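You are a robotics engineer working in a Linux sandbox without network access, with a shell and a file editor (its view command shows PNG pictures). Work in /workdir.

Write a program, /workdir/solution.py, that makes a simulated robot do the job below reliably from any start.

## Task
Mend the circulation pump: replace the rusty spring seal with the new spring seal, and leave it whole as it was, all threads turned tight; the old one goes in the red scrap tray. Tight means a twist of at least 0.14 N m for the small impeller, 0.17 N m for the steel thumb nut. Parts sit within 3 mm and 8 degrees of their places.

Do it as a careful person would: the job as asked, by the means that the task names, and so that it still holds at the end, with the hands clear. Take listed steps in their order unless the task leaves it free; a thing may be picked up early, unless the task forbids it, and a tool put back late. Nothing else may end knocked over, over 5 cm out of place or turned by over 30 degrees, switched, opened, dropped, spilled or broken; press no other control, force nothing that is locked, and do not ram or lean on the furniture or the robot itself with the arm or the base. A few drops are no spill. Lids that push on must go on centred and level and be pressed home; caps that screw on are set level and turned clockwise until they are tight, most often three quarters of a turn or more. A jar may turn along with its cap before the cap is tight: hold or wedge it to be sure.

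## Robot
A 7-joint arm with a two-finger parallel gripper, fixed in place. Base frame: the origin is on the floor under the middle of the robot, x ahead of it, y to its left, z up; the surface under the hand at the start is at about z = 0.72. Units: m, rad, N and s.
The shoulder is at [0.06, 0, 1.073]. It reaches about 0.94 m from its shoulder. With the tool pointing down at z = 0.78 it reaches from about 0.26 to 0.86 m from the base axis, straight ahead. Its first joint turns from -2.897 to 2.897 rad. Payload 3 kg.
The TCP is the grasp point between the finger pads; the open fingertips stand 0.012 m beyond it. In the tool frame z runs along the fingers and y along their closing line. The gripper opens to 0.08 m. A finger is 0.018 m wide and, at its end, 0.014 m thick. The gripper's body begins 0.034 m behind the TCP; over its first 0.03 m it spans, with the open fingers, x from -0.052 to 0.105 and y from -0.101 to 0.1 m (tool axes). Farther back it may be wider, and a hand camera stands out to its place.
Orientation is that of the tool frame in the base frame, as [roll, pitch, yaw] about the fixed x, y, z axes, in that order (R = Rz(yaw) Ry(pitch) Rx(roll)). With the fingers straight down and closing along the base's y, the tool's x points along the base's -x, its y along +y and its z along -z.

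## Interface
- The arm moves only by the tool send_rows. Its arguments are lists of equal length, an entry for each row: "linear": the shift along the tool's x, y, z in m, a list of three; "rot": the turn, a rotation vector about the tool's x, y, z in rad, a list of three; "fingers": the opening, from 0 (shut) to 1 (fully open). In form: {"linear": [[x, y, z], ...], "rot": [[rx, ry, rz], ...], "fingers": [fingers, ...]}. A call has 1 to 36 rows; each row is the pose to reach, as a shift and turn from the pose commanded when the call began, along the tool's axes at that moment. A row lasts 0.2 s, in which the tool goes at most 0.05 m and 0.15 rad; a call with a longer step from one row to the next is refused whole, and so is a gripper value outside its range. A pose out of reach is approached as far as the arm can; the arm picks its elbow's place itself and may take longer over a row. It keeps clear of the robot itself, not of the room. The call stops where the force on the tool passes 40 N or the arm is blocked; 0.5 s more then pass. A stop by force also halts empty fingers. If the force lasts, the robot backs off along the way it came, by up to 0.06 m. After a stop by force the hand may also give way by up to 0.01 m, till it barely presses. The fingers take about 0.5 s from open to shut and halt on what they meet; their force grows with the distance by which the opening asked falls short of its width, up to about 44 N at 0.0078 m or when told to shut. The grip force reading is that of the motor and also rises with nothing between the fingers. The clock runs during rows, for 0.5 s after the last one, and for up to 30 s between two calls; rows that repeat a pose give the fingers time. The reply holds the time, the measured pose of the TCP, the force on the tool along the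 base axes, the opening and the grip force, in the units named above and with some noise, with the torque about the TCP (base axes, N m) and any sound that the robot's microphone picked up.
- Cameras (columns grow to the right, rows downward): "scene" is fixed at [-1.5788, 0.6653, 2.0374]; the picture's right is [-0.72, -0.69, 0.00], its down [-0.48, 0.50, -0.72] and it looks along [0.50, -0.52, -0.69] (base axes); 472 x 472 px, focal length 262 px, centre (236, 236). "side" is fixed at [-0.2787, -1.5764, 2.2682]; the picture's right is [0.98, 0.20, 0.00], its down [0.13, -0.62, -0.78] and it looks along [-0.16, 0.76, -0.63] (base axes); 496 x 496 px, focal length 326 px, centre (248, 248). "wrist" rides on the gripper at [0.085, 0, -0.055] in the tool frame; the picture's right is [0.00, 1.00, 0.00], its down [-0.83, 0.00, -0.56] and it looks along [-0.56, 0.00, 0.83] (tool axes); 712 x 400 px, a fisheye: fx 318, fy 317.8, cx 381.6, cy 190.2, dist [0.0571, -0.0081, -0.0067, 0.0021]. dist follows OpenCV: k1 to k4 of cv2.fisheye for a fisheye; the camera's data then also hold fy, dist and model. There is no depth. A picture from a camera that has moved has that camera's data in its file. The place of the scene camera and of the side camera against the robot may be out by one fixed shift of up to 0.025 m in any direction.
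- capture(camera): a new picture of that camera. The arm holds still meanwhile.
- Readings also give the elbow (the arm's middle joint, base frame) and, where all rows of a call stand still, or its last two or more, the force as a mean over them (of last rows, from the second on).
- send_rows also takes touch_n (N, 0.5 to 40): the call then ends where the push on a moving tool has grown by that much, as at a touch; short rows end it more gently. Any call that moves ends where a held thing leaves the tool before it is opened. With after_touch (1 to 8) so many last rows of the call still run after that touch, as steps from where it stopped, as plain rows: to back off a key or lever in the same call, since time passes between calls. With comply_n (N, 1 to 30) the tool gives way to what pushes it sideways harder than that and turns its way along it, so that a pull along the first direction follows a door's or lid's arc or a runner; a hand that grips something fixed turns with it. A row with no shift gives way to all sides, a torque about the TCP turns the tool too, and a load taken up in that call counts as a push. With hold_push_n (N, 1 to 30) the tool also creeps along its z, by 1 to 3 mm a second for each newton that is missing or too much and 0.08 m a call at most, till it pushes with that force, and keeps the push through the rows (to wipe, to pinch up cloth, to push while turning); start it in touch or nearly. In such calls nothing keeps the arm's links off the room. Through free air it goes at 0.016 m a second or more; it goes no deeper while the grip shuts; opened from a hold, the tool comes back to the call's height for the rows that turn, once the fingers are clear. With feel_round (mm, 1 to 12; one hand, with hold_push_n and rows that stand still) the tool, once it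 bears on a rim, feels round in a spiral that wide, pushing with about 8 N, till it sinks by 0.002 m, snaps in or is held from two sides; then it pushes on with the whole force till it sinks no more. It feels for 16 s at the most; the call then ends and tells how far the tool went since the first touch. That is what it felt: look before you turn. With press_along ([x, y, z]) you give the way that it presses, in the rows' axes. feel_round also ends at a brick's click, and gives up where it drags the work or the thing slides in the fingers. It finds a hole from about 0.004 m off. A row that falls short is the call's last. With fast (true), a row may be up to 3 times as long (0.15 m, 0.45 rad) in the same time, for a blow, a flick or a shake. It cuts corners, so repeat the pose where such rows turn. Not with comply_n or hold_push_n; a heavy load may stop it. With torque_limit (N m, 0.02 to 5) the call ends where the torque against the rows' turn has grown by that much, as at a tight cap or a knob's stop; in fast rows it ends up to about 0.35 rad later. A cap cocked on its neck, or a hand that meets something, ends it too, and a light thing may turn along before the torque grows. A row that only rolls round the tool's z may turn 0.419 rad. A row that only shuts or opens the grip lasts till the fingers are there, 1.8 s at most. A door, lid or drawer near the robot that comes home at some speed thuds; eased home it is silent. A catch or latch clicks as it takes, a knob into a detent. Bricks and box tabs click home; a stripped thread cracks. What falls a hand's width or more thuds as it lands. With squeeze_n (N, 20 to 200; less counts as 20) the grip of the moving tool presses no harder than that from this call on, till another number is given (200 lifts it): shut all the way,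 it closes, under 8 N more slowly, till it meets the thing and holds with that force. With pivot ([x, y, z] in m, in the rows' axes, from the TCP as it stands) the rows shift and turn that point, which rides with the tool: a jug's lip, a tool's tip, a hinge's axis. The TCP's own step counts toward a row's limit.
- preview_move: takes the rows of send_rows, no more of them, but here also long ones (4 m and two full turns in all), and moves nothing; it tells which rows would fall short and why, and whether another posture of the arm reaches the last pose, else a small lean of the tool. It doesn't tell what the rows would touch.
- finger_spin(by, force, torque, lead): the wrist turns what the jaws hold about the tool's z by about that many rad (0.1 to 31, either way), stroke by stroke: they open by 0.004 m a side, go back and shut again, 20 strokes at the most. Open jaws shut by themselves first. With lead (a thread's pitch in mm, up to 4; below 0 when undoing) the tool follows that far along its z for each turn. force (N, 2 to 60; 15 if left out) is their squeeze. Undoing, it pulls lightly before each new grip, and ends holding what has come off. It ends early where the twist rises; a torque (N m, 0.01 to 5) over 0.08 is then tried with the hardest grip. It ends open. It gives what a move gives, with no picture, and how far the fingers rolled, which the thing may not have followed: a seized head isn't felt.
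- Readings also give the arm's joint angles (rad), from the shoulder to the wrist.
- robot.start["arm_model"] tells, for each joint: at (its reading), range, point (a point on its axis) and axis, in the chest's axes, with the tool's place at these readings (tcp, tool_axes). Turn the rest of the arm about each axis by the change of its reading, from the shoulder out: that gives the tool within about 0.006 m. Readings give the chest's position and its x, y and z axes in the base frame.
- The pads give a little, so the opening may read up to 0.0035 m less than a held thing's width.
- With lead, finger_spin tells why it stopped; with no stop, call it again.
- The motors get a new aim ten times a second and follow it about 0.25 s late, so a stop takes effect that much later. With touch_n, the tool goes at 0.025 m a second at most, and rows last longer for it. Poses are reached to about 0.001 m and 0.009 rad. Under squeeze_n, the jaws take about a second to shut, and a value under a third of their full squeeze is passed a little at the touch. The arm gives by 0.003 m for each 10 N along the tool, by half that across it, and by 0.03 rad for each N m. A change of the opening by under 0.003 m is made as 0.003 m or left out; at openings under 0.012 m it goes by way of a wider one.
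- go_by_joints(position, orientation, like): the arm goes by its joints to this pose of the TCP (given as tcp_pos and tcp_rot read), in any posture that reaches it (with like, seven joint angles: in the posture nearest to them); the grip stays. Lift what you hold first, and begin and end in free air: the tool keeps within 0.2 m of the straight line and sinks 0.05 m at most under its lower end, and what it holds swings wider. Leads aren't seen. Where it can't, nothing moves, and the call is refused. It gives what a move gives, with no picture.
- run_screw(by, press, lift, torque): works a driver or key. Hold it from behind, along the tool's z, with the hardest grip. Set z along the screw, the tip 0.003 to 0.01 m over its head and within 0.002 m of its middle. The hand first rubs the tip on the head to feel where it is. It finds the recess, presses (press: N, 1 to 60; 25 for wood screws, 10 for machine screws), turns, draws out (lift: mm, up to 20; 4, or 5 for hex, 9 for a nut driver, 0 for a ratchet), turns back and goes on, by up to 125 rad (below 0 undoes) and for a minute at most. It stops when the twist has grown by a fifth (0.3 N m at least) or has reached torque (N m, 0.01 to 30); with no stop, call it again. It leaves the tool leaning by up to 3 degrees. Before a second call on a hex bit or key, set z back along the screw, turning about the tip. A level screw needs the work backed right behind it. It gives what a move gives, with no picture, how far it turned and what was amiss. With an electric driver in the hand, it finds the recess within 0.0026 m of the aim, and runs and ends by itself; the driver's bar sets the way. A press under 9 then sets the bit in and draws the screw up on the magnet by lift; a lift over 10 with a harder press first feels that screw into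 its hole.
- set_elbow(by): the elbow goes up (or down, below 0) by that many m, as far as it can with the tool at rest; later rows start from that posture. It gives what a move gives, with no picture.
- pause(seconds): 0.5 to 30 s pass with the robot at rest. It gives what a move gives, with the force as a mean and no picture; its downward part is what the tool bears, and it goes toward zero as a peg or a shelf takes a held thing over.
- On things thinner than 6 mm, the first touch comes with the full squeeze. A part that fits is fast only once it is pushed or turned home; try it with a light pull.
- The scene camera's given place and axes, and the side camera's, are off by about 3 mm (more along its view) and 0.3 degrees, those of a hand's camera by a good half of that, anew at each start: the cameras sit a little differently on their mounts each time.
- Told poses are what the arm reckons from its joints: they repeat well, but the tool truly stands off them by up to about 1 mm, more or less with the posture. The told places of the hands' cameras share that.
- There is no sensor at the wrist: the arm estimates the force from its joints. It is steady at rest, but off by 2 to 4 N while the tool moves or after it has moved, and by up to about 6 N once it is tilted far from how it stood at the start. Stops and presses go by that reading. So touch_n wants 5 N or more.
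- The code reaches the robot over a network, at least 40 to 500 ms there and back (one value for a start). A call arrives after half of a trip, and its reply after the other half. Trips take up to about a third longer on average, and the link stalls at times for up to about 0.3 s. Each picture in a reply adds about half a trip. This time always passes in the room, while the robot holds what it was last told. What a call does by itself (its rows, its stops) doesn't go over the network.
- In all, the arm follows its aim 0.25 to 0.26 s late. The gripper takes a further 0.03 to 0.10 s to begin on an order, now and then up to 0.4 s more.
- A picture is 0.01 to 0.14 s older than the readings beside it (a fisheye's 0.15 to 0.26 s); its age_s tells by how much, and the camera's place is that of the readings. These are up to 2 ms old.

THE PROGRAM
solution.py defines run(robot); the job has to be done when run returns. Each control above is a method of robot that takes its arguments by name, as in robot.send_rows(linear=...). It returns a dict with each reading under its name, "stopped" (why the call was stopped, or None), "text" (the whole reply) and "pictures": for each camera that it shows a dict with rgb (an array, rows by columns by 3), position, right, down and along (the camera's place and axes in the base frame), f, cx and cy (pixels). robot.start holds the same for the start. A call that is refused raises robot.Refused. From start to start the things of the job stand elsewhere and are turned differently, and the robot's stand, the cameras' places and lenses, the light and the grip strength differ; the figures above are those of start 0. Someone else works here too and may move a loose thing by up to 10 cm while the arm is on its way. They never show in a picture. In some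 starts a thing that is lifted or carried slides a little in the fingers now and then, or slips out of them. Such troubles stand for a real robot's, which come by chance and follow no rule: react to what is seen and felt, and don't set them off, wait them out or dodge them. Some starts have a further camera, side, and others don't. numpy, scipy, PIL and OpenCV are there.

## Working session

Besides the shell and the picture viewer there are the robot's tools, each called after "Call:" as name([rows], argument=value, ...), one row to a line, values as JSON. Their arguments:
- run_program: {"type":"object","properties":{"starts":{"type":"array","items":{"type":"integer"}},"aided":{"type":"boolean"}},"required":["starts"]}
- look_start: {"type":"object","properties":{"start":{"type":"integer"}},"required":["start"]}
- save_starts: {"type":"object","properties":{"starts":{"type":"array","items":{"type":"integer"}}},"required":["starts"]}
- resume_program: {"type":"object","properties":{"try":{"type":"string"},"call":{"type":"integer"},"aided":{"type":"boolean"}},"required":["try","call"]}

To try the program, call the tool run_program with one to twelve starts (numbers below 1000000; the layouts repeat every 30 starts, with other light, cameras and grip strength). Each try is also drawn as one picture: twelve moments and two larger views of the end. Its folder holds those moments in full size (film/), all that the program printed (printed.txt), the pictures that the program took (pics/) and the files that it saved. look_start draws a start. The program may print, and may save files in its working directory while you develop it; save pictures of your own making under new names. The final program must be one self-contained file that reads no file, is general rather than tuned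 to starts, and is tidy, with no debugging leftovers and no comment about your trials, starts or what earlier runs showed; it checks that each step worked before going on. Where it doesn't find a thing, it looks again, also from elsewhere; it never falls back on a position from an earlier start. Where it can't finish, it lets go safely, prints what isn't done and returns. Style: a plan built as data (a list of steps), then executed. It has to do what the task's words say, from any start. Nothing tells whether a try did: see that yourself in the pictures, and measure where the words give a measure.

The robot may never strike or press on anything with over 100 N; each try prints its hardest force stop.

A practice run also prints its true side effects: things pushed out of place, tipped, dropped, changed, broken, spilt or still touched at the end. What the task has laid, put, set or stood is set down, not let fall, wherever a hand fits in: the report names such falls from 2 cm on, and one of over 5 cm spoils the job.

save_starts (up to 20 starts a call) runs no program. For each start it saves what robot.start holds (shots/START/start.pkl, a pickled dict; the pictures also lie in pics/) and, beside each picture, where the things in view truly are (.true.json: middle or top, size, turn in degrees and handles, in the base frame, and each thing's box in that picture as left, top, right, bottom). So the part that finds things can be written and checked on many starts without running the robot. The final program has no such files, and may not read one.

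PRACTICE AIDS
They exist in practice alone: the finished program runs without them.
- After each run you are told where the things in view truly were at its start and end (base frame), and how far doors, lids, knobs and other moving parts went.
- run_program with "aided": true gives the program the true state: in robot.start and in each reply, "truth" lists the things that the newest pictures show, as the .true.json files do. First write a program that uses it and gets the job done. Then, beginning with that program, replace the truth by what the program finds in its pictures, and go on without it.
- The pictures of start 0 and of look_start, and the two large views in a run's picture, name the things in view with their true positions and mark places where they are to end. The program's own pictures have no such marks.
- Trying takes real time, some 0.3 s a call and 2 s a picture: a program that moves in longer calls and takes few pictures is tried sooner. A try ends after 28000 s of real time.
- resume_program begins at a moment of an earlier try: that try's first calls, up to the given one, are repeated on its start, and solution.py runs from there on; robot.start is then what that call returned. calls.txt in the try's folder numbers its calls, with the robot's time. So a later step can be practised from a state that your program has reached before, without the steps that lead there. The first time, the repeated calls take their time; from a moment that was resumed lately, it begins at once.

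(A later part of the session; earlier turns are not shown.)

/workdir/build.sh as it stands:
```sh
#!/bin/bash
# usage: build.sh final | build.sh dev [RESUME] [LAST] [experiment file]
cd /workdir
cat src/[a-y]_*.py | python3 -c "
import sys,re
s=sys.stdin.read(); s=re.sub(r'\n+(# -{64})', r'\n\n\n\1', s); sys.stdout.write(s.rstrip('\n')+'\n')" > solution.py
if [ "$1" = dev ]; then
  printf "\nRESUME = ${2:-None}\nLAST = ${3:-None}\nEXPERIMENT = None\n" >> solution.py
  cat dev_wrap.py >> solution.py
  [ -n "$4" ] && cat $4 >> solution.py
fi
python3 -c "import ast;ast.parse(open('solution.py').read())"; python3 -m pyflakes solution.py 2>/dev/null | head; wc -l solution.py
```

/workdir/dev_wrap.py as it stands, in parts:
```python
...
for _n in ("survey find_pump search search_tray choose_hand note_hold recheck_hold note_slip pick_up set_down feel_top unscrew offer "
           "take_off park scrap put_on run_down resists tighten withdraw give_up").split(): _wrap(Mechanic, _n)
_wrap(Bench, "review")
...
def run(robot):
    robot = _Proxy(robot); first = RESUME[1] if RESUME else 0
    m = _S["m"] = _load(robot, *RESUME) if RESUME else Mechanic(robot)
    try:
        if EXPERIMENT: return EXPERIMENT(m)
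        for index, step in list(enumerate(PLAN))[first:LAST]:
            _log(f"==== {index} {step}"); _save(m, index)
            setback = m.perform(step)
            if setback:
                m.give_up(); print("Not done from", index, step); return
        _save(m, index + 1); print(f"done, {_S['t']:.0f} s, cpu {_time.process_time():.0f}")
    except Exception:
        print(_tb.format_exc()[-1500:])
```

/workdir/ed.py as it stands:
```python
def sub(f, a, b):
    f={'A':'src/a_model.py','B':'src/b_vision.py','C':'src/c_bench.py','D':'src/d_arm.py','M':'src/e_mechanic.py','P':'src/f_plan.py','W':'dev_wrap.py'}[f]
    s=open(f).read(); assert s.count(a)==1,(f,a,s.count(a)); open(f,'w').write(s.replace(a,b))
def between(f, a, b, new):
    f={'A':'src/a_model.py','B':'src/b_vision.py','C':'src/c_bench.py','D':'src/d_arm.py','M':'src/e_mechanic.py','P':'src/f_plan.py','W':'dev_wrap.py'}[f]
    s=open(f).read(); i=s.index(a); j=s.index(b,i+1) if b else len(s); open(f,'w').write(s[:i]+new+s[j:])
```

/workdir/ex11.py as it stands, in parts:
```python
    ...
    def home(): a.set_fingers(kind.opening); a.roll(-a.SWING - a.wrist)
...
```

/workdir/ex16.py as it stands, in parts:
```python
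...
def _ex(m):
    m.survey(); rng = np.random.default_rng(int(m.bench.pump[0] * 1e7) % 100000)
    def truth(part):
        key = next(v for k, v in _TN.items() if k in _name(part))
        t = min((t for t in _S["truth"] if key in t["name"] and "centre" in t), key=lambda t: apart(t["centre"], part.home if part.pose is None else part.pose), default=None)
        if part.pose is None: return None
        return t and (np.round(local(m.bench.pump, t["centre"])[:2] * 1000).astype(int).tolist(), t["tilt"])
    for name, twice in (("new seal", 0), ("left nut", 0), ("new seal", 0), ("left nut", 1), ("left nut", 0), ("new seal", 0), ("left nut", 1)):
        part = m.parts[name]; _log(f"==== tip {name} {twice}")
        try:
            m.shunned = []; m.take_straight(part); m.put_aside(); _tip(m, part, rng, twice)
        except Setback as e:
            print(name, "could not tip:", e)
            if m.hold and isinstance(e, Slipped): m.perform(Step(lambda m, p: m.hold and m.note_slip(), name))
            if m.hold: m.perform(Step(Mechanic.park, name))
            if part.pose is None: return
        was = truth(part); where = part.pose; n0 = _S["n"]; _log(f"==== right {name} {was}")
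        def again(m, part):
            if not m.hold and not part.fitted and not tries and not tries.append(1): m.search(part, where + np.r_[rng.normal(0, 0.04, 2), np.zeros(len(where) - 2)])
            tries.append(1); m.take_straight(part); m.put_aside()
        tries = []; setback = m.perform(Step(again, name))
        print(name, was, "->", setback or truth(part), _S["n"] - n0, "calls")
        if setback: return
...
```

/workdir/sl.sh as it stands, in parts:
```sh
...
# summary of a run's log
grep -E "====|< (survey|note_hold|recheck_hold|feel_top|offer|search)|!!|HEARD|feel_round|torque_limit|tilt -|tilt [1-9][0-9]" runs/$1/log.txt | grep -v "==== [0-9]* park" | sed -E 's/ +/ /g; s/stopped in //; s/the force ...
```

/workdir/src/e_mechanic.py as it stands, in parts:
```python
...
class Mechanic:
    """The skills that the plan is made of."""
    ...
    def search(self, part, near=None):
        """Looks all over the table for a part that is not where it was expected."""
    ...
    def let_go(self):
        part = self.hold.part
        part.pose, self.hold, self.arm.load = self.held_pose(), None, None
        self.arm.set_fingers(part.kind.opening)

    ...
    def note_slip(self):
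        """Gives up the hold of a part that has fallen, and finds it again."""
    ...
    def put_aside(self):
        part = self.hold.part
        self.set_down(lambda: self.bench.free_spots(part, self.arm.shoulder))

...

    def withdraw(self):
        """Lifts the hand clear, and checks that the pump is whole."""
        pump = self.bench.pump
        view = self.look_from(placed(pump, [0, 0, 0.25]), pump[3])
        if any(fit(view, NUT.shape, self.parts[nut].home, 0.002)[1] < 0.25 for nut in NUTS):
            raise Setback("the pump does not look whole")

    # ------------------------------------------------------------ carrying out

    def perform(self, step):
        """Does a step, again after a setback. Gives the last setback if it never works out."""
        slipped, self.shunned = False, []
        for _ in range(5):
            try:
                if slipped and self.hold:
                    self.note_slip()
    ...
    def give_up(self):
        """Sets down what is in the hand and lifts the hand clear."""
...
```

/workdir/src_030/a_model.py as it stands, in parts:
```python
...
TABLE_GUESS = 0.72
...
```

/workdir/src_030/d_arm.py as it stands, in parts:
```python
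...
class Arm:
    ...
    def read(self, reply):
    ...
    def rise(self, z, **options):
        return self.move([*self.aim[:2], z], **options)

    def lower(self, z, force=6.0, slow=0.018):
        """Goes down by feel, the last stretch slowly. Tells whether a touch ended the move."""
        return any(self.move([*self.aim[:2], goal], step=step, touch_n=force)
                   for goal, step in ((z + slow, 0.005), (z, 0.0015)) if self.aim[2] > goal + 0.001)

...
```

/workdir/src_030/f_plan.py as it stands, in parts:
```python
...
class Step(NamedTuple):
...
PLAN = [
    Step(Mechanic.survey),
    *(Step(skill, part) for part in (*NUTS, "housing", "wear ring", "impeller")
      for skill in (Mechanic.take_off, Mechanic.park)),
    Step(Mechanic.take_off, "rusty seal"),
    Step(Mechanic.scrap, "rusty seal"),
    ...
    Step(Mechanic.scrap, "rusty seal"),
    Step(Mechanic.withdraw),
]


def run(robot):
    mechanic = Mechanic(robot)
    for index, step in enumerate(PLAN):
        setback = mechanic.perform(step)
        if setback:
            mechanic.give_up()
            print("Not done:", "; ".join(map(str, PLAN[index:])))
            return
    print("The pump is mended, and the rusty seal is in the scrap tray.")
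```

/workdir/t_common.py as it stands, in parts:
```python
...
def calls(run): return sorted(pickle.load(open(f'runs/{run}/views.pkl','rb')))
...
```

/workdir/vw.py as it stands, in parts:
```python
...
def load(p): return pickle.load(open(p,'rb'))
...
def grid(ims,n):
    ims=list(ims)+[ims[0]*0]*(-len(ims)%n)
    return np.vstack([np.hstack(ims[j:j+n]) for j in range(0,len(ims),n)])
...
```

```bash
cd /workdir; cp -r src src_031; sed -n '/==== 19/,/==== 20/p' runs/031_start56/log.txt | grep -v "picture\|> review\|> choose" | sed -E 's/ +/ /g; s/stopped in //; s/the force on the tool changed.*/touch/; s/(left|right|rear) nut \[[^;]*;? ?//g' | cut -c1-190 | head -52
```

```text
 344 710.4 ==== 19 put on housing
 344 710.4 > put_on housing
 344 710.4 > pick_up housing
 344 710.4 < choose_hand uv [-50.6,137.8,0.0] yaw -12 tilt 0
 345 711.6 . 2r d[-0.0,0.0,-14.3] rz0.00 f34 -> [589.9,208.3,878.5] w34.0 g0 F[0, 3, -2] Tz-0.12 J7 0.52
 346 713.2 . 5r d[50.3,137.7,0.1] rz0.21 f51 -> [457.1,269.7,877.8] w51.0 g0 F[0, 0, -2] Tz-0.07 J7 0.90
 347 714.1 . 2r d[0.1,-0.1,23.8] rz0.00 f51 -> [456.8,269.0,853.9] w51.0 g0 F[1, 3, -1] Tz0.18 J7 0.94
 348 714.1 < review housing [-52.1,136.6,0.0] est-true [-0.5,-0.3,0.3] tilt 0 yaw -60.0 dyaw 0.0; rusty seal [37.5,331.5,4.0] est-true [-1.6,-4.6,0.3] tilt 0 yaw -86.0
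 348 714.1 < choose_hand uv [-52.1,136.6,0.0] yaw -18 tilt 0
 349 720.1 . 2r d[1.1,-1.4,-0.1] rz0.10 f51 -> [456.9,267.3,853.7] w51.0 g0 F[1, 0, -2] Tz0.00 J7 1.04
 350 720.1 < review housing [-52.1,136.6,0.0] est-true [-0.5,-0.2,0.3] tilt 0 yaw -60.0 dyaw 0.2; rusty seal [37.7,331.7,4.0] est-true [-1.6,-4.3,0.3] tilt 0 yaw -86.0
 350 720.1 < choose_hand uv [-52.1,136.6,0.0] yaw -18 tilt 0
 351 725.8 . 2r d[0.1,0.2,-0.2] rz-0.00 f51 -> [456.4,267.6,854.1] w51.0 g0 F[0, 1, -3] Tz0.05 J7 1.04
 352 728.4 . 12r d[0.0,0.0,51.9] rz0.00 f51 {'touch_n': 6.0} -> [455.9,267.3,812.2] w51.0 g0 F[0, 0, -1] Tz0.02 J7 1.12 STOP row 11: the force on the tool passed its limit at 40 N (the
 352 728.4 !! pick_up: Setback row 11: the force on the tool passed its limit at 40 N (the readings are from after the stop); the commanded pose is now the measured one
 352 728.4 !! put_on: Setback row 11: the force on the tool passed its limit at 40 N (the readings are from after the stop); the commanded pose is now the measured one
 352 728.4 > put_on housing
 352 728.4 > pick_up housing
 352 728.4 < choose_hand uv [-52.1,136.6,0.0] yaw -66 tilt 0
 353 729.8 . 2r d[-0.0,-0.0,-14.1] rz0.00 f51 -> [455.7,266.9,826.5] w51.0 g0 F[0, 0, -2] Tz-0.10 J7 1.10
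 354 732.0 . 8r d[-0.8,0.0,-27.9] rz0.84 f51 -> [457.5,268.0,854.9] w51.0 g0 F[0, 0, -1] Tz-0.17 J7 1.83
 355 732.0 < review housing [-26.0,152.9,0.0] est-true [-0.7,-0.2,0.3] tilt 0 yaw -60.0 dyaw 0.0
 355 732.0 < choose_hand uv [-26.0,152.9,0.0] yaw -66 tilt 0
 356 735.5 . 2r d[4.4,30.2,0.2] rz-0.00 f51 -> [463.3,297.5,854.2] w51.0 g0 F[0, 1, -2] Tz-0.02 J7 1.88
 357 735.5 < review housing [-25.9,152.5,0.0] est-true [-0.3,-0.4,0.3] tilt 0 yaw -60.0 dyaw 0.0
 357 735.5 < choose_hand uv [-25.9,152.5,0.0] yaw -66 tilt 0
 358 738.6 . 2r d[-0.4,-0.1,-0.0] rz0.00 f51 -> [464.2,296.6,854.1] w51.0 g0 F[0, 1, -2] Tz-0.04 J7 1.88
 359 741.5 . 12r d[0.0,-0.0,51.9] rz0.00 f51 {'touch_n': 6.0} -> [463.4,297.1,802.0] w51.0 g0 F[0, 3, 0] Tz0.10 J7 1.94
 360 743.5 . 7r d[-0.0,0.0,8.0] rz-0.00 f51 {'touch_n': 6.0} -> [463.7,296.9,794.0] w51.0 g0 F[0, 2, 0] Tz-0.06 J7 1.94
 361 744.5 . 1r d[0.0,0.0,0.0] rz0.00 f33 -> [463.6,296.9,794.0] w39.7 g32 F[0, 2, 1] Tz-0.07 J7 1.95
 361 744.5 > note_hold housing
 362 744.5 < note_hold True offset [0.2,0.0,73.7] seen [0.0,0.5,73.7] turn 50.7 est-true [-0.5,0.1,0.3] tilt 0 yaw -60.0 dyaw 0.0
 362 744.5 > offer housing
 363 746.0 . 5r d[0.0,-0.0,-141.7] rz-0.00 f33 -> [463.9,296.6,912.0] w33.2 g0 F[0, 0, -3] Tz-0.08 J7 1.81 STOP row 4: the held thing left the tool; the commanded pose is 
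 363 746.0 !! offer: Slipped the part has left the fingers
 363 746.0 !! put_on: Slipped the part has left the fingers
 363 746.0 > note_slip housing
 364 746.9 . 2r d[0.1,0.0,-20.0] rz0.00 f51 -> [463.4,296.8,932.4] w51.3 g0 F[0, -1, -2] Tz-0.19 J7 1.80
 364 746.9 > search housing
 365 749.7 . 11r d[0.4,0.0,-8.2] rz-1.14 f51 -> [463.8,296.9,940.4] w51.3 g0 F[1, 1, -2] Tz-0.10 J7 0.73
 366 749.7 < review rusty seal [40.6,333.6,4.0] est-true [-0.9,-1.0,0.3] tilt 0 yaw -86.0; 
 366 749.7 < search [-0.2,146.5,0.0][36.] est-true [0.2,0.3,0.3] tilt 0 yaw -55.0 dyaw 0.7
 366 749.7 > put_on housing
 366 749.7 > pick_up housing
 366 749.7 < choose_hand uv [-0.2,146.5,0.0] yaw 30 tilt 0
 367 761.9 . 6r d[-50.4,-5.8,74.5] rz-0.52 f51 -> [486.5,311.2,854.5] w51.3 g0 F[0, 1, -3] Tz-0.05 J7 0.27
 368 761.9 < review housing [-0.6,146.1,0.0] est-true [0.2,-0.3,0.3] tilt 0 yaw -55.0 dyaw 0.7; rusty seal [40.6,332.7,4.0] est-true [-0.2,-1.6,0.3] tilt 0 yaw -86.0
 368 761.9 < choose_hand uv [-0.6,146.1,0.0] yaw 30 tilt 0
 369 763.5 . 2r d[0.5,-0.0,0.1] rz-0.00 f51 -> [486.0,311.1,853.9] w51.3 g0 F[1, 1, -1] Tz-0.04 J7 0.27
 370 766.6 . 12r d[0.1,-0.0,51.9] rz-0.00 f51 {'touch_n': 6.0} -> [486.0,310.5,802.0] w51.3 g0 F[-2, 1, -1] Tz0.14 J7 0.34
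 371 768.6 . 7r d[0.0,0.0,8.0] rz0.00 f51 {'touch_n': 6.0} -> [485.9,310.5,794.6] w51.3 g0 F[-1, 1, -1] Tz0.02 J7 0.34
 372 770.0 . 1r d[0.0,0.0,0.0] rz0.00 f33 -> [485.8,310.5,794.9] w39.4 g32 F[1, 0, -1] Tz-0.03 J7 0.34
```

```bash
cd /workdir; python3 - <<'EOF'
import pickle
V=pickle.load(open('runs/031_start55/views.pkl','rb')); last=None
for n,d in V.items():
    for t in d['truth'] or []:
        if 'tray' in t['name'] and 'centre' in t:
            k=(t['centre'][:2],t.get('yaw'))
            if k!=last: print(n,k); last=k
EOF
grep -n DROP runs/031_start55/log.txt | cut -c1-100
```

```text
5 ([0.417, 0.665], -78.0)
159 ([0.413, 0.674], -73.0)
58:  45  110.3     DROP left nut at [-16.1,160.0,92.7]
59:  46  112.0     . 4r d[0.2,0.1,98.2] rz-0.00 f33  -> [431.0,556.8,796.4] w32.7 g0 F[0, 1, -1] Tz0
224: 155  394.4     DROP wear ring at [-6.8,47.0,144.1]
225: 156  396.0     . 4r d[13.9,93.8,-0.1] rz-0.00 f47  -> [479.6,511.2,878.9] w46.4 g0 F[0, 0, -1] 
338: 220  544.6     DROP new seal at [-81.0,156.6,35.7]
339: 221  546.8     . 3r d[-0.0,-0.0,-106.3] rz0.00 f31  -> [387.6,508.5,843.2] w31.0 g0 F[0, 1, -1]
```

```bash
cd /workdir; python3 - <<'EOF'
from ed import *
between('M','    # ------------------------------------------------------------ carrying out',None,'''    def empty_hand(self):
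        if self.hold:
            self.put_aside()

    def stand_clear(self):
        """Lifts the hand clear. A part that is still in it is first stood on whatever is below."""
        if self.hold:
            self.arm.lower(self.bench.level)
            self.let_go()
        self.arm.rise(max(self.arm.aim[2], TABLE_GUESS + 0.25))

    # ------------------------------------------------------------ carrying out

    def recover(self, setback):
        """Sees to a part that has slipped, or that the hand still holds on the pump."""
        if self.hold and isinstance(setback, Slipped):
            self.note_slip()
        elif self.hold and self.hold.part.fitted:
            self.arm.lower(self.hold.part.home[2] + self.hold.part.kind.grip)
            self.let_go()

    def perform(self, step):
        """Does a step, again after a setback. Tells whether it has worked out."""
        setback, self.shunned = None, []
        for _ in range(6):
            try:
                self.recover(setback)
                step.skill(self, *([self.parts[step.part]] if step.part else []))
                return True
            except Exception as error:  # whatever it is, the arm must not be left as it stands
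                setback = error
                self.shunned.append((self.arm.yaw, self.arm.tilt))
                print(f"{step}: {setback}")
        return False
''')
between('P','    Step(Mechanic.withdraw),',None,'''    Step(Mechanic.withdraw),
]
RETREAT = [Step(Mechanic.empty_hand), Step(Mechanic.stand_clear)]


def run(robot):
    mechanic = Mechanic(robot)
    for index, step in enumerate(PLAN):
        if not mechanic.perform(step):
            for way_out in RETREAT:
                mechanic.perform(way_out)
            print("Not done:", "; ".join(map(str, PLAN[index:])))
            return
    print("The pump is mended, and the rusty seal is in the scrap tray.")
''')
sub('W',' tighten withdraw give_up"',' tighten withdraw"')
sub('W','''            setback = m.perform(step)
            if setback:
                m.give_up(); print("Not done from", index, step); return''','''            if not m.perform(step):
                [m.perform(s) for s in RETREAT]; print("Not done from", index, step); return''')
EOF
sed -i 's/setback = m.perform(Step(again, name))/setback = not m.perform(Step(again, name))/' ex16.py
grep -n "arm.load\|self.load" src/*.py; sed -n '/def note_slip/,/def set_down/p' src/e_mechanic.py; sed -n '/def take(self/,/def take_straight/p' src/e_mechanic.py
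```

```text
src/d_arm.py:21:        self.load = None
src/d_arm.py:91:        if self.load and ("left the tool" in stop or self.width < self.load - 0.004):
src/e_mechanic.py:196:        self.hold, arm.load, part.pose = hold, least, None
src/e_mechanic.py:205:        part.pose, self.hold, self.arm.load = self.held_pose(), None, None
src/e_mechanic.py:230:        self.hold, self.arm.load, part.fitted = None, None, False
    def note_slip(self):
        """Gives up the hold of a part that has fallen, and finds it again."""
        part, where = self.hold.part, self.held_pose()
        self.hold, self.arm.load, part.fitted = None, None, False
        self.arm.move(self.arm.aim + 0.02 * UP, opening=part.kind.opening)
        if apart(where, part.home) < 0.02 and self.feel_top(part) > -0.001:
            part.fitted = True
        else:
            self.search(part, where)

    # ------------------------------------------------------------ loose parts

    def pick_up(self, part):
        """Grips a loose part, with the hand tilted where there is no other way."""
        arm, bench, kind = self.arm, self.bench, part.kind
        fresh = False
        for _ in range(12):
            if part.pose is None:
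                self.search(part)
            foot, tcp, yaw, tilt = self.choose_hand(part, [bench.foot(part)], [0.0], self.TILTS)
            if fresh and self.hovers_over(tcp, yaw, tilt):
                arm.move(tcp + self.HOVER * UP, opening=kind.opening)
                arm.lower(tcp[2], slow=0.008)
                was_tipped = tipped(part.pose)
                if arm.tcp[2] < tcp[2] + 0.0025 and self.grip(part):
                    if was_tipped or self.note_hold():
                        part.fallen = was_tipped
                        return
                    self.let_go()
                self.shunned.append((yaw, tilt))
                arm.rise(tcp[2] + self.HOVER)
            else:
                self.travel(tcp + self.HOVER * UP, yaw, tilt, kind.opening)
            fresh = part in bench.review(self.look())
            if not fresh:
                self.shunned.append((yaw, tilt))
                self.search(part, foot)
        raise Setback("a loose part cannot be gripped")

    def set_down(self, spots):
    def take(self, part):
        """Gets a part into the hand, from wherever it is."""
        housing = self.parts["housing"]
        if self.hold and self.hold.part is not part:
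            self.put_aside()
        if part.fitted:
            self.take_off(part)
        elif not self.hold:
            try:
                self.pick_up(part)
            except Cramped:
                if part is housing or housing.fitted or apart(housing.pose, part.pose) > 0.19:
                    self.search(part, part.pose)
                    raise
                self.pick_up(housing)
                self.put_aside()
                self.pick_up(part)

    def take_straight(self, part):
```

```bash
cd /workdir; ./build.sh final; cp -r src src_032; cp solution.py final_032.py; awk 'length>120{print FNR": "length}' solution.py; grep -nE "open\(|pickle|truth|print\(" solution.py
```

```text
1486 solution.py
83:    def footprint(self):
1445:                print(f"{step}: {setback}")
1484:            print("Not done:", "; ".join(map(str, PLAN[index:])))
1486:    print("The pump is mended, and the rusty seal is in the scrap tray.")
```

Call:
run_program(starts=[104,105,106,107,108,109,110,111,112,113,114,115], aided=false)

```text
start 104: the program ran to its end; ended at 1100 s after 535 calls; force stops 0; side effects: none; picture: runs/032_start104/film.png
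truly, at the start (base frame, m): new spring seal middle [0.133, 0.667, 0.728], turned -94.0 degrees; small pump housing middle [0.22, 0.562, 0.828], turned 0.0 degrees; small impeller middle [0.22, 0.565, 0.823], turned 0.0 degrees; steel thumb nut middle [0.22, 0.623, 0.847], turned 0.0 degrees; steel thumb nut middle [0.172, 0.532, 0.847], turned 0.0 degrees; steel thumb nut middle [0.268, 0.532, 0.847], turned 0.0 degrees; red scrap tray top [0.058, 0.489, 0.724], turned -14.0 degrees; red scrap tray middle [0.058, 0.489, 0.735], turned -14.0 degrees
truly, at the end (base frame, m): wear ring middle [0.22, 0.565, 0.832], turned 177.0 degrees; small pump housing middle [0.221, 0.562, 0.828], turned 0.0 degrees; small impeller middle [0.22, 0.565, 0.823], turned -69.0 degrees; steel thumb nut middle [0.22, 0.623, 0.847], turned 173.0 degrees; steel thumb nut middle [0.172, 0.532, 0.847], turned -22.0 degrees; steel thumb nut middle [0.268, 0.532, 0.847], turned -142.0 degrees; rusty spring seal middle [0.058, 0.489, 0.732], turned 15.0 degrees; red scrap tray top [0.058, 0.489, 0.724], turned -14.0 degrees; red scrap tray middle [0.058, 0.489, 0.735], turned -14.0 degrees; pump leaflet middle [0.041, 0.832, 0.853], turned -2.0 degrees
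The pump is mended, and the rusty seal is in the scrap tray.

start 105: the program ran to its end; ended at 1132 s after 551 calls; force stops 0; side effects: none; picture: runs/032_start105/film.png
truly, at the start (base frame, m): new spring seal middle [0.444, 0.358, 0.728], turned 125.0 degrees; small pump housing middle [0.553, 0.312, 0.828], turned -45.0 degrees; small impeller middle [0.555, 0.315, 0.823], turned -45.0 degrees; steel thumb nut middle [0.596, 0.356, 0.847], turned -45.0 degrees; steel thumb nut middle [0.498, 0.325, 0.847], turned -45.0 degrees; steel thumb nut middle [0.565, 0.257, 0.847], turned -45.0 degrees; red scrap tray top [0.419, 0.571, 0.724], turned -162.0 degrees
truly, at the end (base frame, m): wear ring middle [0.555, 0.314, 0.832], turned 123.0 degrees; small pump housing middle [0.553, 0.312, 0.828], turned -45.0 degrees; small impeller middle [0.555, 0.315, 0.823], turned 12.0 degrees; steel thumb nut middle [0.596, 0.356, 0.847], turned 131.0 degrees; steel thumb nut middle [0.498, 0.325, 0.847], turned -140.0 degrees; steel thumb nut middle [0.565, 0.257, 0.847], turned 140.0 degrees; rusty spring seal middle [0.42, 0.571, 0.732], turned -15.0 degrees; red scrap tray top [0.42, 0.571, 0.724], turned -162.0 degrees; pump leaflet middle [0.6, 0.657, 0.853], turned -45.0 degrees; red scrap tray middle [0.42, 0.571, 0.735], turned -162.0 degrees
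The pump is mended, and the rusty seal is in the scrap tray.

start 106: the program ran to its end; ended at 1132 s after 545 calls; force stops 0; side effects: none; picture: runs/032_start106/film.png
truly, at the start (base frame, m): new spring seal middle [0.475, 0.538, 0.728], turned 49.0 degrees; small pump housing middle [0.659, 0.418, 0.828], turned -45.0 degrees; steel thumb nut middle [0.702, 0.462, 0.847], turned -45.0 degrees; steel thumb nut middle [0.604, 0.431, 0.847], turned -45.0 degrees; steel thumb nut middle [0.671, 0.364, 0.847], turned -45.0 degrees; red scrap tray top [0.371, 0.653, 0.724], turned 91.0 degrees
truly, at the end (base frame, m): wear ring middle [0.661, 0.421, 0.832], turned 135.0 degrees; small pump housing middle [0.659, 0.419, 0.828], turned -45.0 degrees; small impeller middle [0.661, 0.421, 0.823], turned 15.0 degrees; steel thumb nut middle [0.702, 0.462, 0.847], turned -161.0 degrees; steel thumb nut middle [0.604, 0.431, 0.847], turned -98.0 degrees; steel thumb nut middle [0.671, 0.364, 0.847], turned 147.0 degrees; rusty spring seal middle [0.371, 0.655, 0.732], turned -60.0 degrees; red scrap tray top [0.371, 0.654, 0.724], turned 91.0 degrees; pump leaflet middle [0.692, 0.773, 0.853], turned -45.0 degrees; red scrap tray middle [0.371, 0.654, 0.735], turned 91.0 degrees
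The pump is mended, and the rusty seal is in the scrap tray.

start 107: the program ran to its end; ended at 1251 s after 567 calls; force stops 0; side effects: none; picture: runs/032_start107/film.png
truly, at the start (base frame, m): new spring seal middle [0.551, 0.473, 0.728], turned 119.0 degrees; small pump housing middle [0.588, 0.277, 0.828], turned -45.0 degrees; small impeller middle [0.59, 0.279, 0.823], turned -45.0 degrees; steel thumb nut middle [0.631, 0.32, 0.847], turned -45.0 degrees; steel thumb nut middle [0.533, 0.289, 0.847], turned -45.0 degrees; steel thumb nut middle [0.601, 0.222, 0.847], turned -45.0 degrees; red scrap tray top [0.354, 0.54, 0.724], turned -107.0 degrees
truly, at the end (base frame, m): wear ring middle [0.59, 0.279, 0.832], turned 149.0 degrees; small pump housing middle [0.588, 0.277, 0.828], turned -45.0 degrees; small impeller middle [0.59, 0.279, 0.823], turned -102.0 degrees; steel thumb nut middle [0.631, 0.32, 0.847], turned 151.0 degrees; steel thumb nut middle [0.533, 0.289, 0.847], turned 44.0 degrees; steel thumb nut middle [0.601, 0.222, 0.847], turned 117.0 degrees; rusty spring seal middle [0.355, 0.54, 0.732], turned -75.0 degrees; red scrap tray top [0.355, 0.54, 0.724], turned -107.0 degrees; pump leaflet middle [0.612, 0.637, 0.853], turned -46.0 degrees; red scrap tray middle [0.355, 0.54, 0.735], turned -107.0 degrees
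park left nut: the part has left the fingers
The pump is mended, and the rusty seal is in the scrap tray.

start 108: the program ran to its end; ended at 1233 s after 545 calls; force stops 0; side effects: none; picture: runs/032_start108/film.png
truly, at the start (base frame, m): new spring seal middle [0.359, 0.473, 0.728], turned -115.0 degrees; small pump housing middle [0.553, 0.383, 0.828], turned -45.0 degrees; small impeller middle [0.555, 0.385, 0.823], turned -45.0 degrees; steel thumb nut middle [0.596, 0.426, 0.847], turned -45.0 degrees; steel thumb nut middle [0.498, 0.395, 0.847], turned -45.0 degrees; steel thumb nut middle [0.565, 0.328, 0.847], turned -45.0 degrees; red scrap tray top [0.387, 0.65, 0.724], turned -48.0 degrees
truly, at the end (base frame, m): wear ring middle [0.555, 0.385, 0.832], turned 144.0 degrees; small pump housing middle [0.553, 0.383, 0.828], turned -45.0 degrees; small impeller middle [0.555, 0.385, 0.823], turned 6.0 degrees; steel thumb nut middle [0.596, 0.426, 0.847], turned 125.0 degrees; steel thumb nut middle [0.498, 0.395, 0.847], turned -73.0 degrees; steel thumb nut middle [0.565, 0.328, 0.847], turned 135.0 degrees; rusty spring seal middle [0.388, 0.651, 0.732], turned -45.0 degrees; red scrap tray top [0.387, 0.65, 0.724], turned -48.0 degrees; pump leaflet middle [0.605, 0.686, 0.853], turned -49.0 degrees; red scrap tray middle [0.387, 0.65, 0.735], turned -48.0 degrees
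The pump is mended, and the rusty seal is in the scrap tray.

start 109: the program ran to its end; ended at 1084 s after 544 calls; force stops 0; side effects: none; picture: runs/032_start109/film.png
truly, at the start (base frame, m): new spring seal middle [0.386, 0.36, 0.728], turned -136.0 degrees; small pump housing middle [0.588, 0.277, 0.828], turned -45.0 degrees; small impeller middle [0.59, 0.279, 0.823], turned -45.0 degrees; steel thumb nut middle [0.631, 0.32, 0.847], turned -45.0 degrees; steel thumb nut middle [0.533, 0.289, 0.847], turned -45.0 degrees; steel thumb nut middle [0.601, 0.222, 0.847], turned -45.0 degrees; red scrap tray top [0.276, 0.58, 0.724], turned -45.0 degrees
truly, at the end (base frame, m): new spring seal middle [0.591, 0.279, 0.799], turned -136.0 degrees; wear ring middle [0.59, 0.279, 0.832], turned 142.0 degrees; small pump housing middle [0.589, 0.277, 0.828], turned -45.0 degrees; small impeller middle [0.59, 0.279, 0.823], turned -23.0 degrees; steel thumb nut middle [0.631, 0.32, 0.847], turned 124.0 degrees; steel thumb nut middle [0.533, 0.289, 0.847], turned -92.0 degrees; steel thumb nut middle [0.601, 0.222, 0.847], turned 164.0 degrees; rusty spring seal middle [0.281, 0.573, 0.732], turned 90.0 degrees; red scrap tray top [0.276, 0.58, 0.724], turned -45.0 degrees; pump leaflet middle [0.65, 0.611, 0.853], turned -43.0 degrees
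The pump is mended, and the rusty seal is in the scrap tray.

start 110: the program ran to its end; ended at 1161 s after 551 calls; force stops 0; side effects: none; picture: runs/032_start110/film.png
truly, at the start (base frame, m): new spring seal middle [0.366, 0.478, 0.728], turned 20.0 degrees; small pump housing middle [0.623, 0.312, 0.828], turned -45.0 degrees; steel thumb nut middle [0.667, 0.356, 0.847], turned -45.0 degrees; steel thumb nut middle [0.569, 0.325, 0.847], turned -45.0 degrees; steel thumb nut middle [0.636, 0.257, 0.847], turned -45.0 degrees; red scrap tray top [0.545, 0.458, 0.724], turned 62.0 degrees
truly, at the end (base frame, m): wear ring middle [0.626, 0.314, 0.832], turned 137.0 degrees; small pump housing middle [0.624, 0.312, 0.828], turned -45.0 degrees; small impeller middle [0.626, 0.315, 0.823], turned -49.0 degrees; steel thumb nut middle [0.667, 0.356, 0.847], turned 123.0 degrees; steel thumb nut middle [0.569, 0.325, 0.847], turned -87.0 degrees; steel thumb nut middle [0.636, 0.257, 0.847], turned 119.0 degrees; rusty spring seal middle [0.545, 0.459, 0.732], turned -90.0 degrees; red scrap tray top [0.545, 0.459, 0.724], turned 62.0 degrees; red scrap tray middle [0.545, 0.459, 0.735], turned 62.0 degrees; pump leaflet middle [0.63, 0.674, 0.853], turned -44.0 degrees
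The pump is mended, and the rusty seal is in the scrap tray.

start 111: the program ran to its end; ended at 1287 s after 502 calls; force stops 0; side effects: we nut2 on the floor; picture: runs/032_start111/film.png
truly, at the start (base frame, m): new spring seal middle [0.517, 0.46, 0.728], turned 151.0 degrees; small pump housing middle [0.588, 0.277, 0.828], turned -45.0 degrees; steel thumb nut middle [0.632, 0.32, 0.847], turned -45.0 degrees; steel thumb nut middle [0.533, 0.289, 0.847], turned -45.0 degrees; red scrap tray top [0.268, 0.51, 0.724], turned 105.0 degrees; red scrap tray middle [0.268, 0.51, 0.735], turned 105.0 degrees; pump leaflet middle [0.665, 0.602, 0.853], turned -45.0 degrees
truly, at the end (base frame, m): wear ring middle [0.591, 0.279, 0.832], turned 139.0 degrees; small pump housing middle [0.588, 0.277, 0.829], turned -45.0 degrees; small impeller middle [0.59, 0.279, 0.823], turned -2.0 degrees; steel thumb nut middle [0.501, 0.398, 0.726], turned 71.0 degrees; steel thumb nut middle [0.533, 0.289, 0.847], turned -59.0 degrees; rusty spring seal middle [0.268, 0.51, 0.732], turned -36.0 degrees; red scrap tray top [0.268, 0.51, 0.724], turned 105.0 degrees; pump leaflet middle [0.665, 0.602, 0.853], turned -45.0 degrees
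put on right nut: the part has left the fingers
put on right nut: the part has left the fingers
put on right nut: a part is not to be seen on the table
put on right nut: a part is not to be seen on the table
put on right nut: a part is not to be seen on the table
put on right nut: there is no room for the hand
Not done: put on right nut; put on rear nut; tighten left nut; tighten right nut; tighten rear nut; scrap rusty seal; withdraw

start 112: the program ran to its end; ended at 1165 s after 536 calls; force stops 0; side effects: none; picture: runs/032_start112/film.png
truly, at the start (base frame, m): new spring seal middle [0.43, 0.404, 0.728], turned 98.0 degrees; small pump housing middle [0.588, 0.277, 0.828], turned -45.0 degrees; steel thumb nut middle [0.632, 0.32, 0.847], turned -45.0 degrees; steel thumb nut middle [0.533, 0.289, 0.847], turned -45.0 degrees; steel thumb nut middle [0.601, 0.222, 0.847], turned -45.0 degrees; red scrap tray top [0.384, 0.566, 0.724], turned -51.0 degrees
truly, at the end (base frame, m): wear ring middle [0.591, 0.279, 0.832], turned -147.0 degrees; small pump housing middle [0.589, 0.277, 0.828], turned -45.0 degrees; small impeller middle [0.59, 0.279, 0.823], turned -11.0 degrees; steel thumb nut middle [0.632, 0.32, 0.847], turned -166.0 degrees; steel thumb nut middle [0.533, 0.289, 0.847], turned -172.0 degrees; steel thumb nut middle [0.601, 0.222, 0.847], turned 119.0 degrees; rusty spring seal middle [0.385, 0.566, 0.732], turned -45.0 degrees; red scrap tray top [0.384, 0.566, 0.724], turned -51.0 degrees; pump leaflet middle [0.683, 0.524, 0.853], turned -42.0 degrees; red scrap tray middle [0.384, 0.566, 0.735], turned -51.0 degrees
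The pump is mended, and the rusty seal is in the scrap tray.

start 113: the program ran to its end; ended at 1141 s after 535 calls; force stops 0; side effects: none; picture: runs/032_start113/film.png
truly, at the start (base frame, m): new spring seal middle [0.193, 0.602, 0.728], turned -154.0 degrees; small pump housing middle [0.517, 0.418, 0.828], turned -45.0 degrees; steel thumb nut middle [0.561, 0.462, 0.847], turned -45.0 degrees; steel thumb nut middle [0.463, 0.431, 0.847], turned -45.0 degrees; steel thumb nut middle [0.53, 0.363, 0.847], turned -45.0 degrees; red scrap tray top [0.329, 0.636, 0.724], turned -105.0 degrees; red scrap tray middle [0.329, 0.636, 0.735], turned -105.0 degrees
truly, at the end (base frame, m): wear ring middle [0.52, 0.421, 0.832], turned 132.0 degrees; small pump housing middle [0.518, 0.418, 0.828], turned -45.0 degrees; small impeller middle [0.52, 0.421, 0.823], turned -82.0 degrees; steel thumb nut middle [0.561, 0.462, 0.847], turned 130.0 degrees; steel thumb nut middle [0.463, 0.431, 0.847], turned -156.0 degrees; steel thumb nut middle [0.53, 0.363, 0.847], turned 160.0 degrees; rusty spring seal middle [0.33, 0.636, 0.732], turned -105.0 degrees; red scrap tray top [0.329, 0.636, 0.724], turned -105.0 degrees; red scrap tray middle [0.329, 0.636, 0.735], turned -105.0 degrees; pump leaflet middle [0.499, 0.818, 0.853], turned -43.0 degrees
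The pump is mended, and the rusty seal is in the scrap tray.

start 114: the program ran to its end; ended at 1209 s after 535 calls; force stops 0; side effects: none; picture: runs/032_start114/film.png
truly, at the start (base frame, m): new spring seal middle [0.408, 0.409, 0.728], turned 59.0 degrees; small pump housing middle [0.588, 0.277, 0.828], turned -45.0 degrees; steel thumb nut middle [0.632, 0.32, 0.847], turned -45.0 degrees; steel thumb nut middle [0.533, 0.289, 0.847], turned -45.0 degrees; red scrap tray top [0.477, 0.481, 0.724], turned -44.0 degrees; red scrap tray middle [0.477, 0.481, 0.735], turned -44.0 degrees
truly, at the end (base frame, m): wear ring middle [0.59, 0.28, 0.832], turned 126.0 degrees; small pump housing middle [0.589, 0.277, 0.828], turned -45.0 degrees; small impeller middle [0.59, 0.279, 0.823], turned -64.0 degrees; steel thumb nut middle [0.632, 0.32, 0.847], turned 130.0 degrees; steel thumb nut middle [0.533, 0.289, 0.847], turned -64.0 degrees; steel thumb nut middle [0.601, 0.222, 0.847], turned 154.0 degrees; rusty spring seal middle [0.48, 0.483, 0.732], turned -45.0 degrees; red scrap tray top [0.478, 0.482, 0.724], turned -44.0 degrees; red scrap tray middle [0.478, 0.482, 0.735], turned -44.0 degrees; pump leaflet middle [0.629, 0.597, 0.853], turned -47.0 degrees
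The pump is mended, and the rusty seal is in the scrap tray.

start 115: the program ran to its end; ended at 1078 s after 544 calls; force stops 0; side effects: none; picture: runs/032_start115/film.png
truly, at the start (base frame, m): new spring seal middle [0.387, 0.509, 0.728], turned -124.0 degrees; small pump housing middle [0.553, 0.453, 0.828], turned -45.0 degrees; steel thumb nut middle [0.596, 0.497, 0.847], turned -45.0 degrees; steel thumb nut middle [0.498, 0.466, 0.847], turned -45.0 degrees; steel thumb nut middle [0.565, 0.399, 0.847], turned -45.0 degrees; red scrap tray top [0.417, 0.665, 0.724], turned -78.0 degrees
truly, at the end (base frame, m): wear ring middle [0.555, 0.456, 0.832], turned 124.0 degrees; small pump housing middle [0.553, 0.454, 0.828], turned -45.0 degrees; small impeller middle [0.555, 0.456, 0.823], turned 125.0 degrees; steel thumb nut middle [0.596, 0.497, 0.847], turned 135.0 degrees; steel thumb nut middle [0.498, 0.466, 0.847], turned 111.0 degrees; steel thumb nut middle [0.565, 0.399, 0.847], turned 136.0 degrees; rusty spring seal middle [0.417, 0.664, 0.732], turned -45.0 degrees; red scrap tray top [0.417, 0.665, 0.724], turned -78.0 degrees; pump leaflet middle [0.642, 0.735, 0.853], turned -48.0 degrees; red scrap tray middle [0.417, 0.665, 0.735], turned -78.0 degrees
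The pump is mended, and the rusty seal is in the scrap tray.
```

```bash
cd /workdir; head -3 runs/032_start111/calls.txt | cut -c1-250; grep -n "left the tool" runs/032_start1*/calls.txt | cut -c1-260; ls runs/032_start111/pics | wc -l
```

```text
1 0.1 s capture
2 2.8 s send_rows
3 2.9 s capture
170
```

View /workdir/runs/032_start111/film.png

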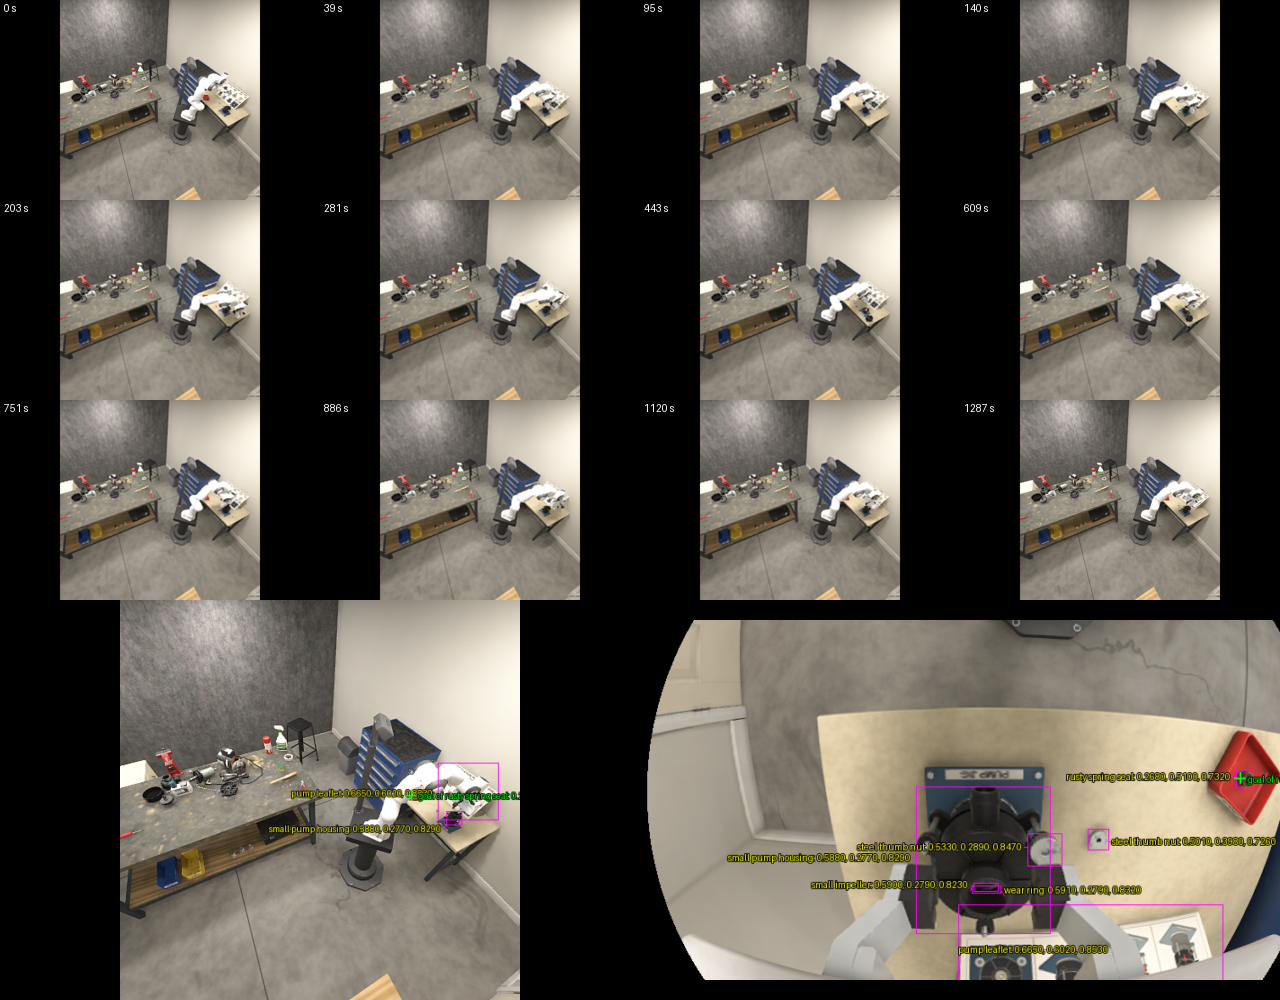

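```bash
cd /workdir; ./build.sh dev None 22
```

```text
1604 solution.py
```

Call:
run_program(starts=[111], aided=true)

```text
start 111: the program ran to its end; ended at 953 s after 483 calls; force stops 0; side effects: none; picture: runs/033_start111/film.png
truly, at the start (base frame, m): new spring seal middle [0.517, 0.46, 0.728], turned 151.0 degrees; small pump housing middle [0.588, 0.277, 0.828], turned -45.0 degrees; steel thumb nut middle [0.632, 0.32, 0.847], turned -45.0 degrees; steel thumb nut middle [0.533, 0.289, 0.847], turned -45.0 degrees; red scrap tray top [0.268, 0.51, 0.724], turned 105.0 degrees; red scrap tray middle [0.268, 0.51, 0.735], turned 105.0 degrees; pump leaflet middle [0.665, 0.602, 0.853], turned -45.0 degrees
truly, at the end (base frame, m): wear ring middle [0.591, 0.279, 0.832], turned -38.0 degrees; small pump housing middle [0.588, 0.277, 0.828], turned -46.0 degrees; small impeller middle [0.59, 0.279, 0.823], turned -3.0 degrees; steel thumb nut middle [0.56, 0.424, 0.726], turned 53.0 degrees; steel thumb nut middle [0.533, 0.289, 0.847], turned -24.0 degrees; steel thumb nut middle [0.601, 0.222, 0.847], turned -158.0 degrees; rusty spring seal middle [0.268, 0.51, 0.732], turned -45.0 degrees; red scrap tray top [0.268, 0.51, 0.724], turned 105.0 degrees; pump leaflet middle [0.665, 0.602, 0.853], turned -45.0 degrees
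put on wear ring: the part has left the fingers
put on right nut: the part has left the fingers
done, 953 s, cpu 34
```

```bash
cd /workdir; cp final_032.py solution.py; python3 - <<'EOF'
import glob,json,numpy as np
fs=sorted(glob.glob('runs/032_start111/pics/*_wrist.json'))
caps=[l.split() for l in open('runs/032_start111/calls.txt') if 'capture' in l]
c,s=np.cos(np.pi/4),np.sin(np.pi/4)
for f,l in list(zip(fs[1:],caps))[40:64]:
    d=json.load(open(f)); p=np.array(d['position'])-[0.590,0.279,0.72]; a=d['along']
    print(f[-14:-11],l[0],l[1],np.round([1000*(p[0]*c+p[1]*s),1000*(-p[0]*s+p[1]*c),1000*p[2]]),np.round([a[0]*c+a[1]*s,-a[0]*s+a[1]*c],2))
EOF
```

```text
463 412 797.3 [ -34. -128.  298.] [0.29 0.  ]
466 415 808.4 [ -98. -193.  130.] [0.56 0.  ]
468 417 812.7 [-108. -224.   85.] [0.84 0.27]
476 425 826.6 [ -62. -128.  298.] [ 0.29 -0.  ]
479 427 837.1 [-84. 160. 298.] [0.29 0.  ]
481 429 847.8 [ -84. -120.  296.] [0.29 0.  ]
483 431 860.4 [-84. 360. 298.] [0.29 0.  ]
485 433 872.7 [  4. 162. 298.] [ 0.07 -0.28]
488 435 886.1 [   4. -143.  298.] [0.08 0.28]
490 437 897.8 [-144.    1.  297.] [ 0.3 -0. ]
492 439 908.3 [-35. -23. 297.] [0.29 0.  ]
494 441 918.9 [-84. 160. 297.] [ 0.29 -0.  ]
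496 443 929.7 [ -85. -120.  297.] [ 0.29 -0.  ]
499 445 943.1 [-84. 360. 297.] [0.29 0.  ]
501 447 955.7 [  3. 163. 297.] [ 0.08 -0.28]
503 449 969.7 [   4. -142.  298.] [0.08 0.28]
505 451 981.8 [-144.    0.  297.] [0.3 0. ]
507 453 991.8 [-85. 161. 297.] [ 0.29 -0.  ]
510 455 1002.4 [ -83. -119.  297.] [0.29 0.  ]
512 457 1014.4 [-84. 359. 298.] [0.29 0.  ]
514 459 1026.7 [  4. 163. 297.] [ 0.08 -0.28]
516 461 1040.1 [   3. -142.  298.] [0.08 0.28]
518 463 1051.0 [-144.    1.  297.] [0.29 0.  ]
521 465 1061.9 [-84. 159. 297.] [0.29 0.  ]
```

```bash
cd /workdir; sed -n 400,425p runs/032_start111/calls.txt | tr '\n' ';' | cut -c1-900; python3 - <<'EOF'
import glob,cv2,vw
fs=sorted(glob.glob('runs/032_start111/pics/*_wrist.png'))[1:]
ims=[cv2.resize(cv2.imread(f)[::-1,::-1],None,fx=.7,fy=.7) for f in fs[38:44]]
cv2.imwrite('v/a.png',vw.grid(ims,3))
EOF
```

```text
400 780.7 s send_rows;401 780.7 s capture;402 782.4 s send_rows;403 784.8 s send_rows;404 785.8 s send_rows;405 785.8 s capture;406 787.0 s send_rows;407 789.1 s send_rows;408 790.4 s send_rows;409 791.4 s send_rows;410 792.4 s send_rows;411 797.2 s send_rows;412 797.3 s capture;413 807.2 s send_rows;414 808.4 s send_rows;415 808.4 s capture;416 812.6 s send_rows;417 812.7 s capture;418 815.3 s send_rows;419 818.2 s send_rows;420 820.2 s send_rows;421 821.2 s send_rows;422 822.7 s send_rows;423 823.7 s send_rows;424 826.5 s send_rows;425 826.6 s capture;
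```

View /workdir/v/a.png

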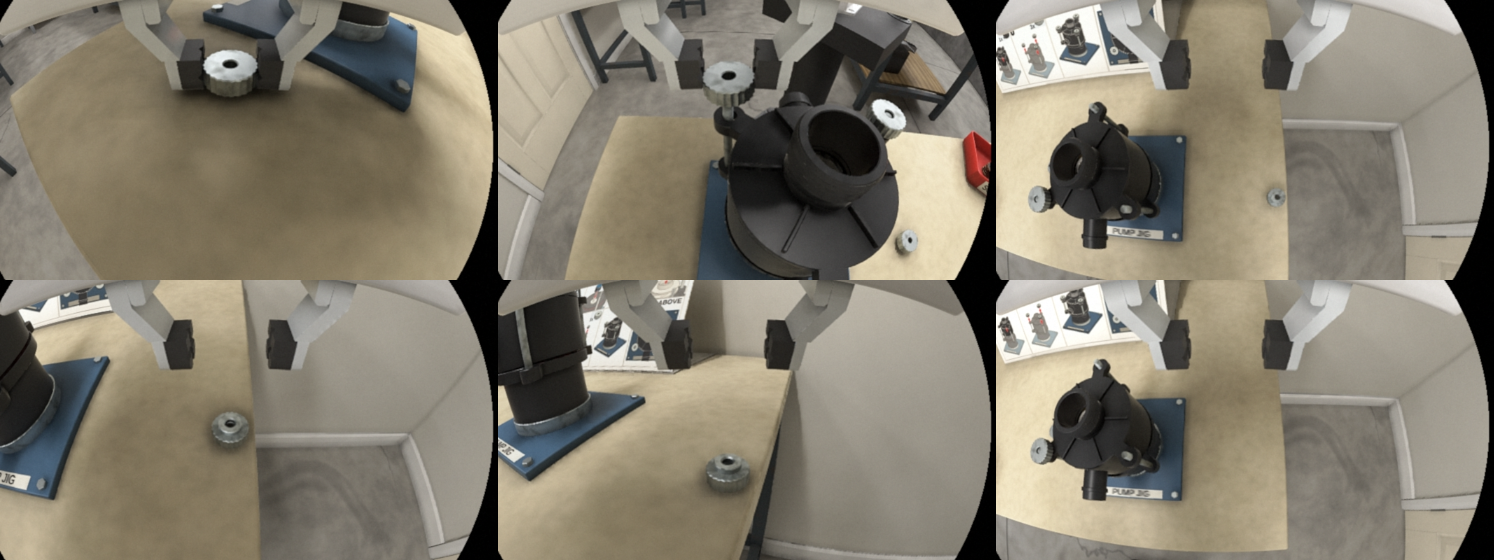

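```bash
cd /workdir; grep -ho "HEARD .*" runs/0[23]*/log.txt | sed -E "s/[0-9.]+//g" | cut -c1-70 | sort | uniq -c | sort -rn | head; python3 - <<'EOF'
import glob,re,ast
for f in sorted(glob.glob('runs/0[123]*/log.txt')):
    L=open(f).read().split('\n'); step=''
    for i,l in enumerate(L):
        if '====' in l: step=l.split('====')[1].strip()
        if 'left the tool' in l and 'DROP' not in l and not any('DROP' in x for x in L[i-2:i]):
            m=re.search(r'(\d+)r d(\[.*?\]).*-> (\[.*?\])',l); nxt=next((x for x in L[i:i+60] if '< search' in x or '< feel_top' in x),'')
            print(f[5:16],step[:24].ljust(24),m[2].ljust(22),'z',round(ast.literal_eval(m[3])[2]-720),'touch' if 'touch_n' in l else '',re.sub(r' +',' ',nxt.split('<')[-1])[:46])
EOF
```

```text
     51 HEARD thud
      1 HEARD thud, thud, thudTraceback (most recent call last):
  File "<stdin>", line 8, in <module>
TypeError: 'NoneType' object is not subscriptable
```

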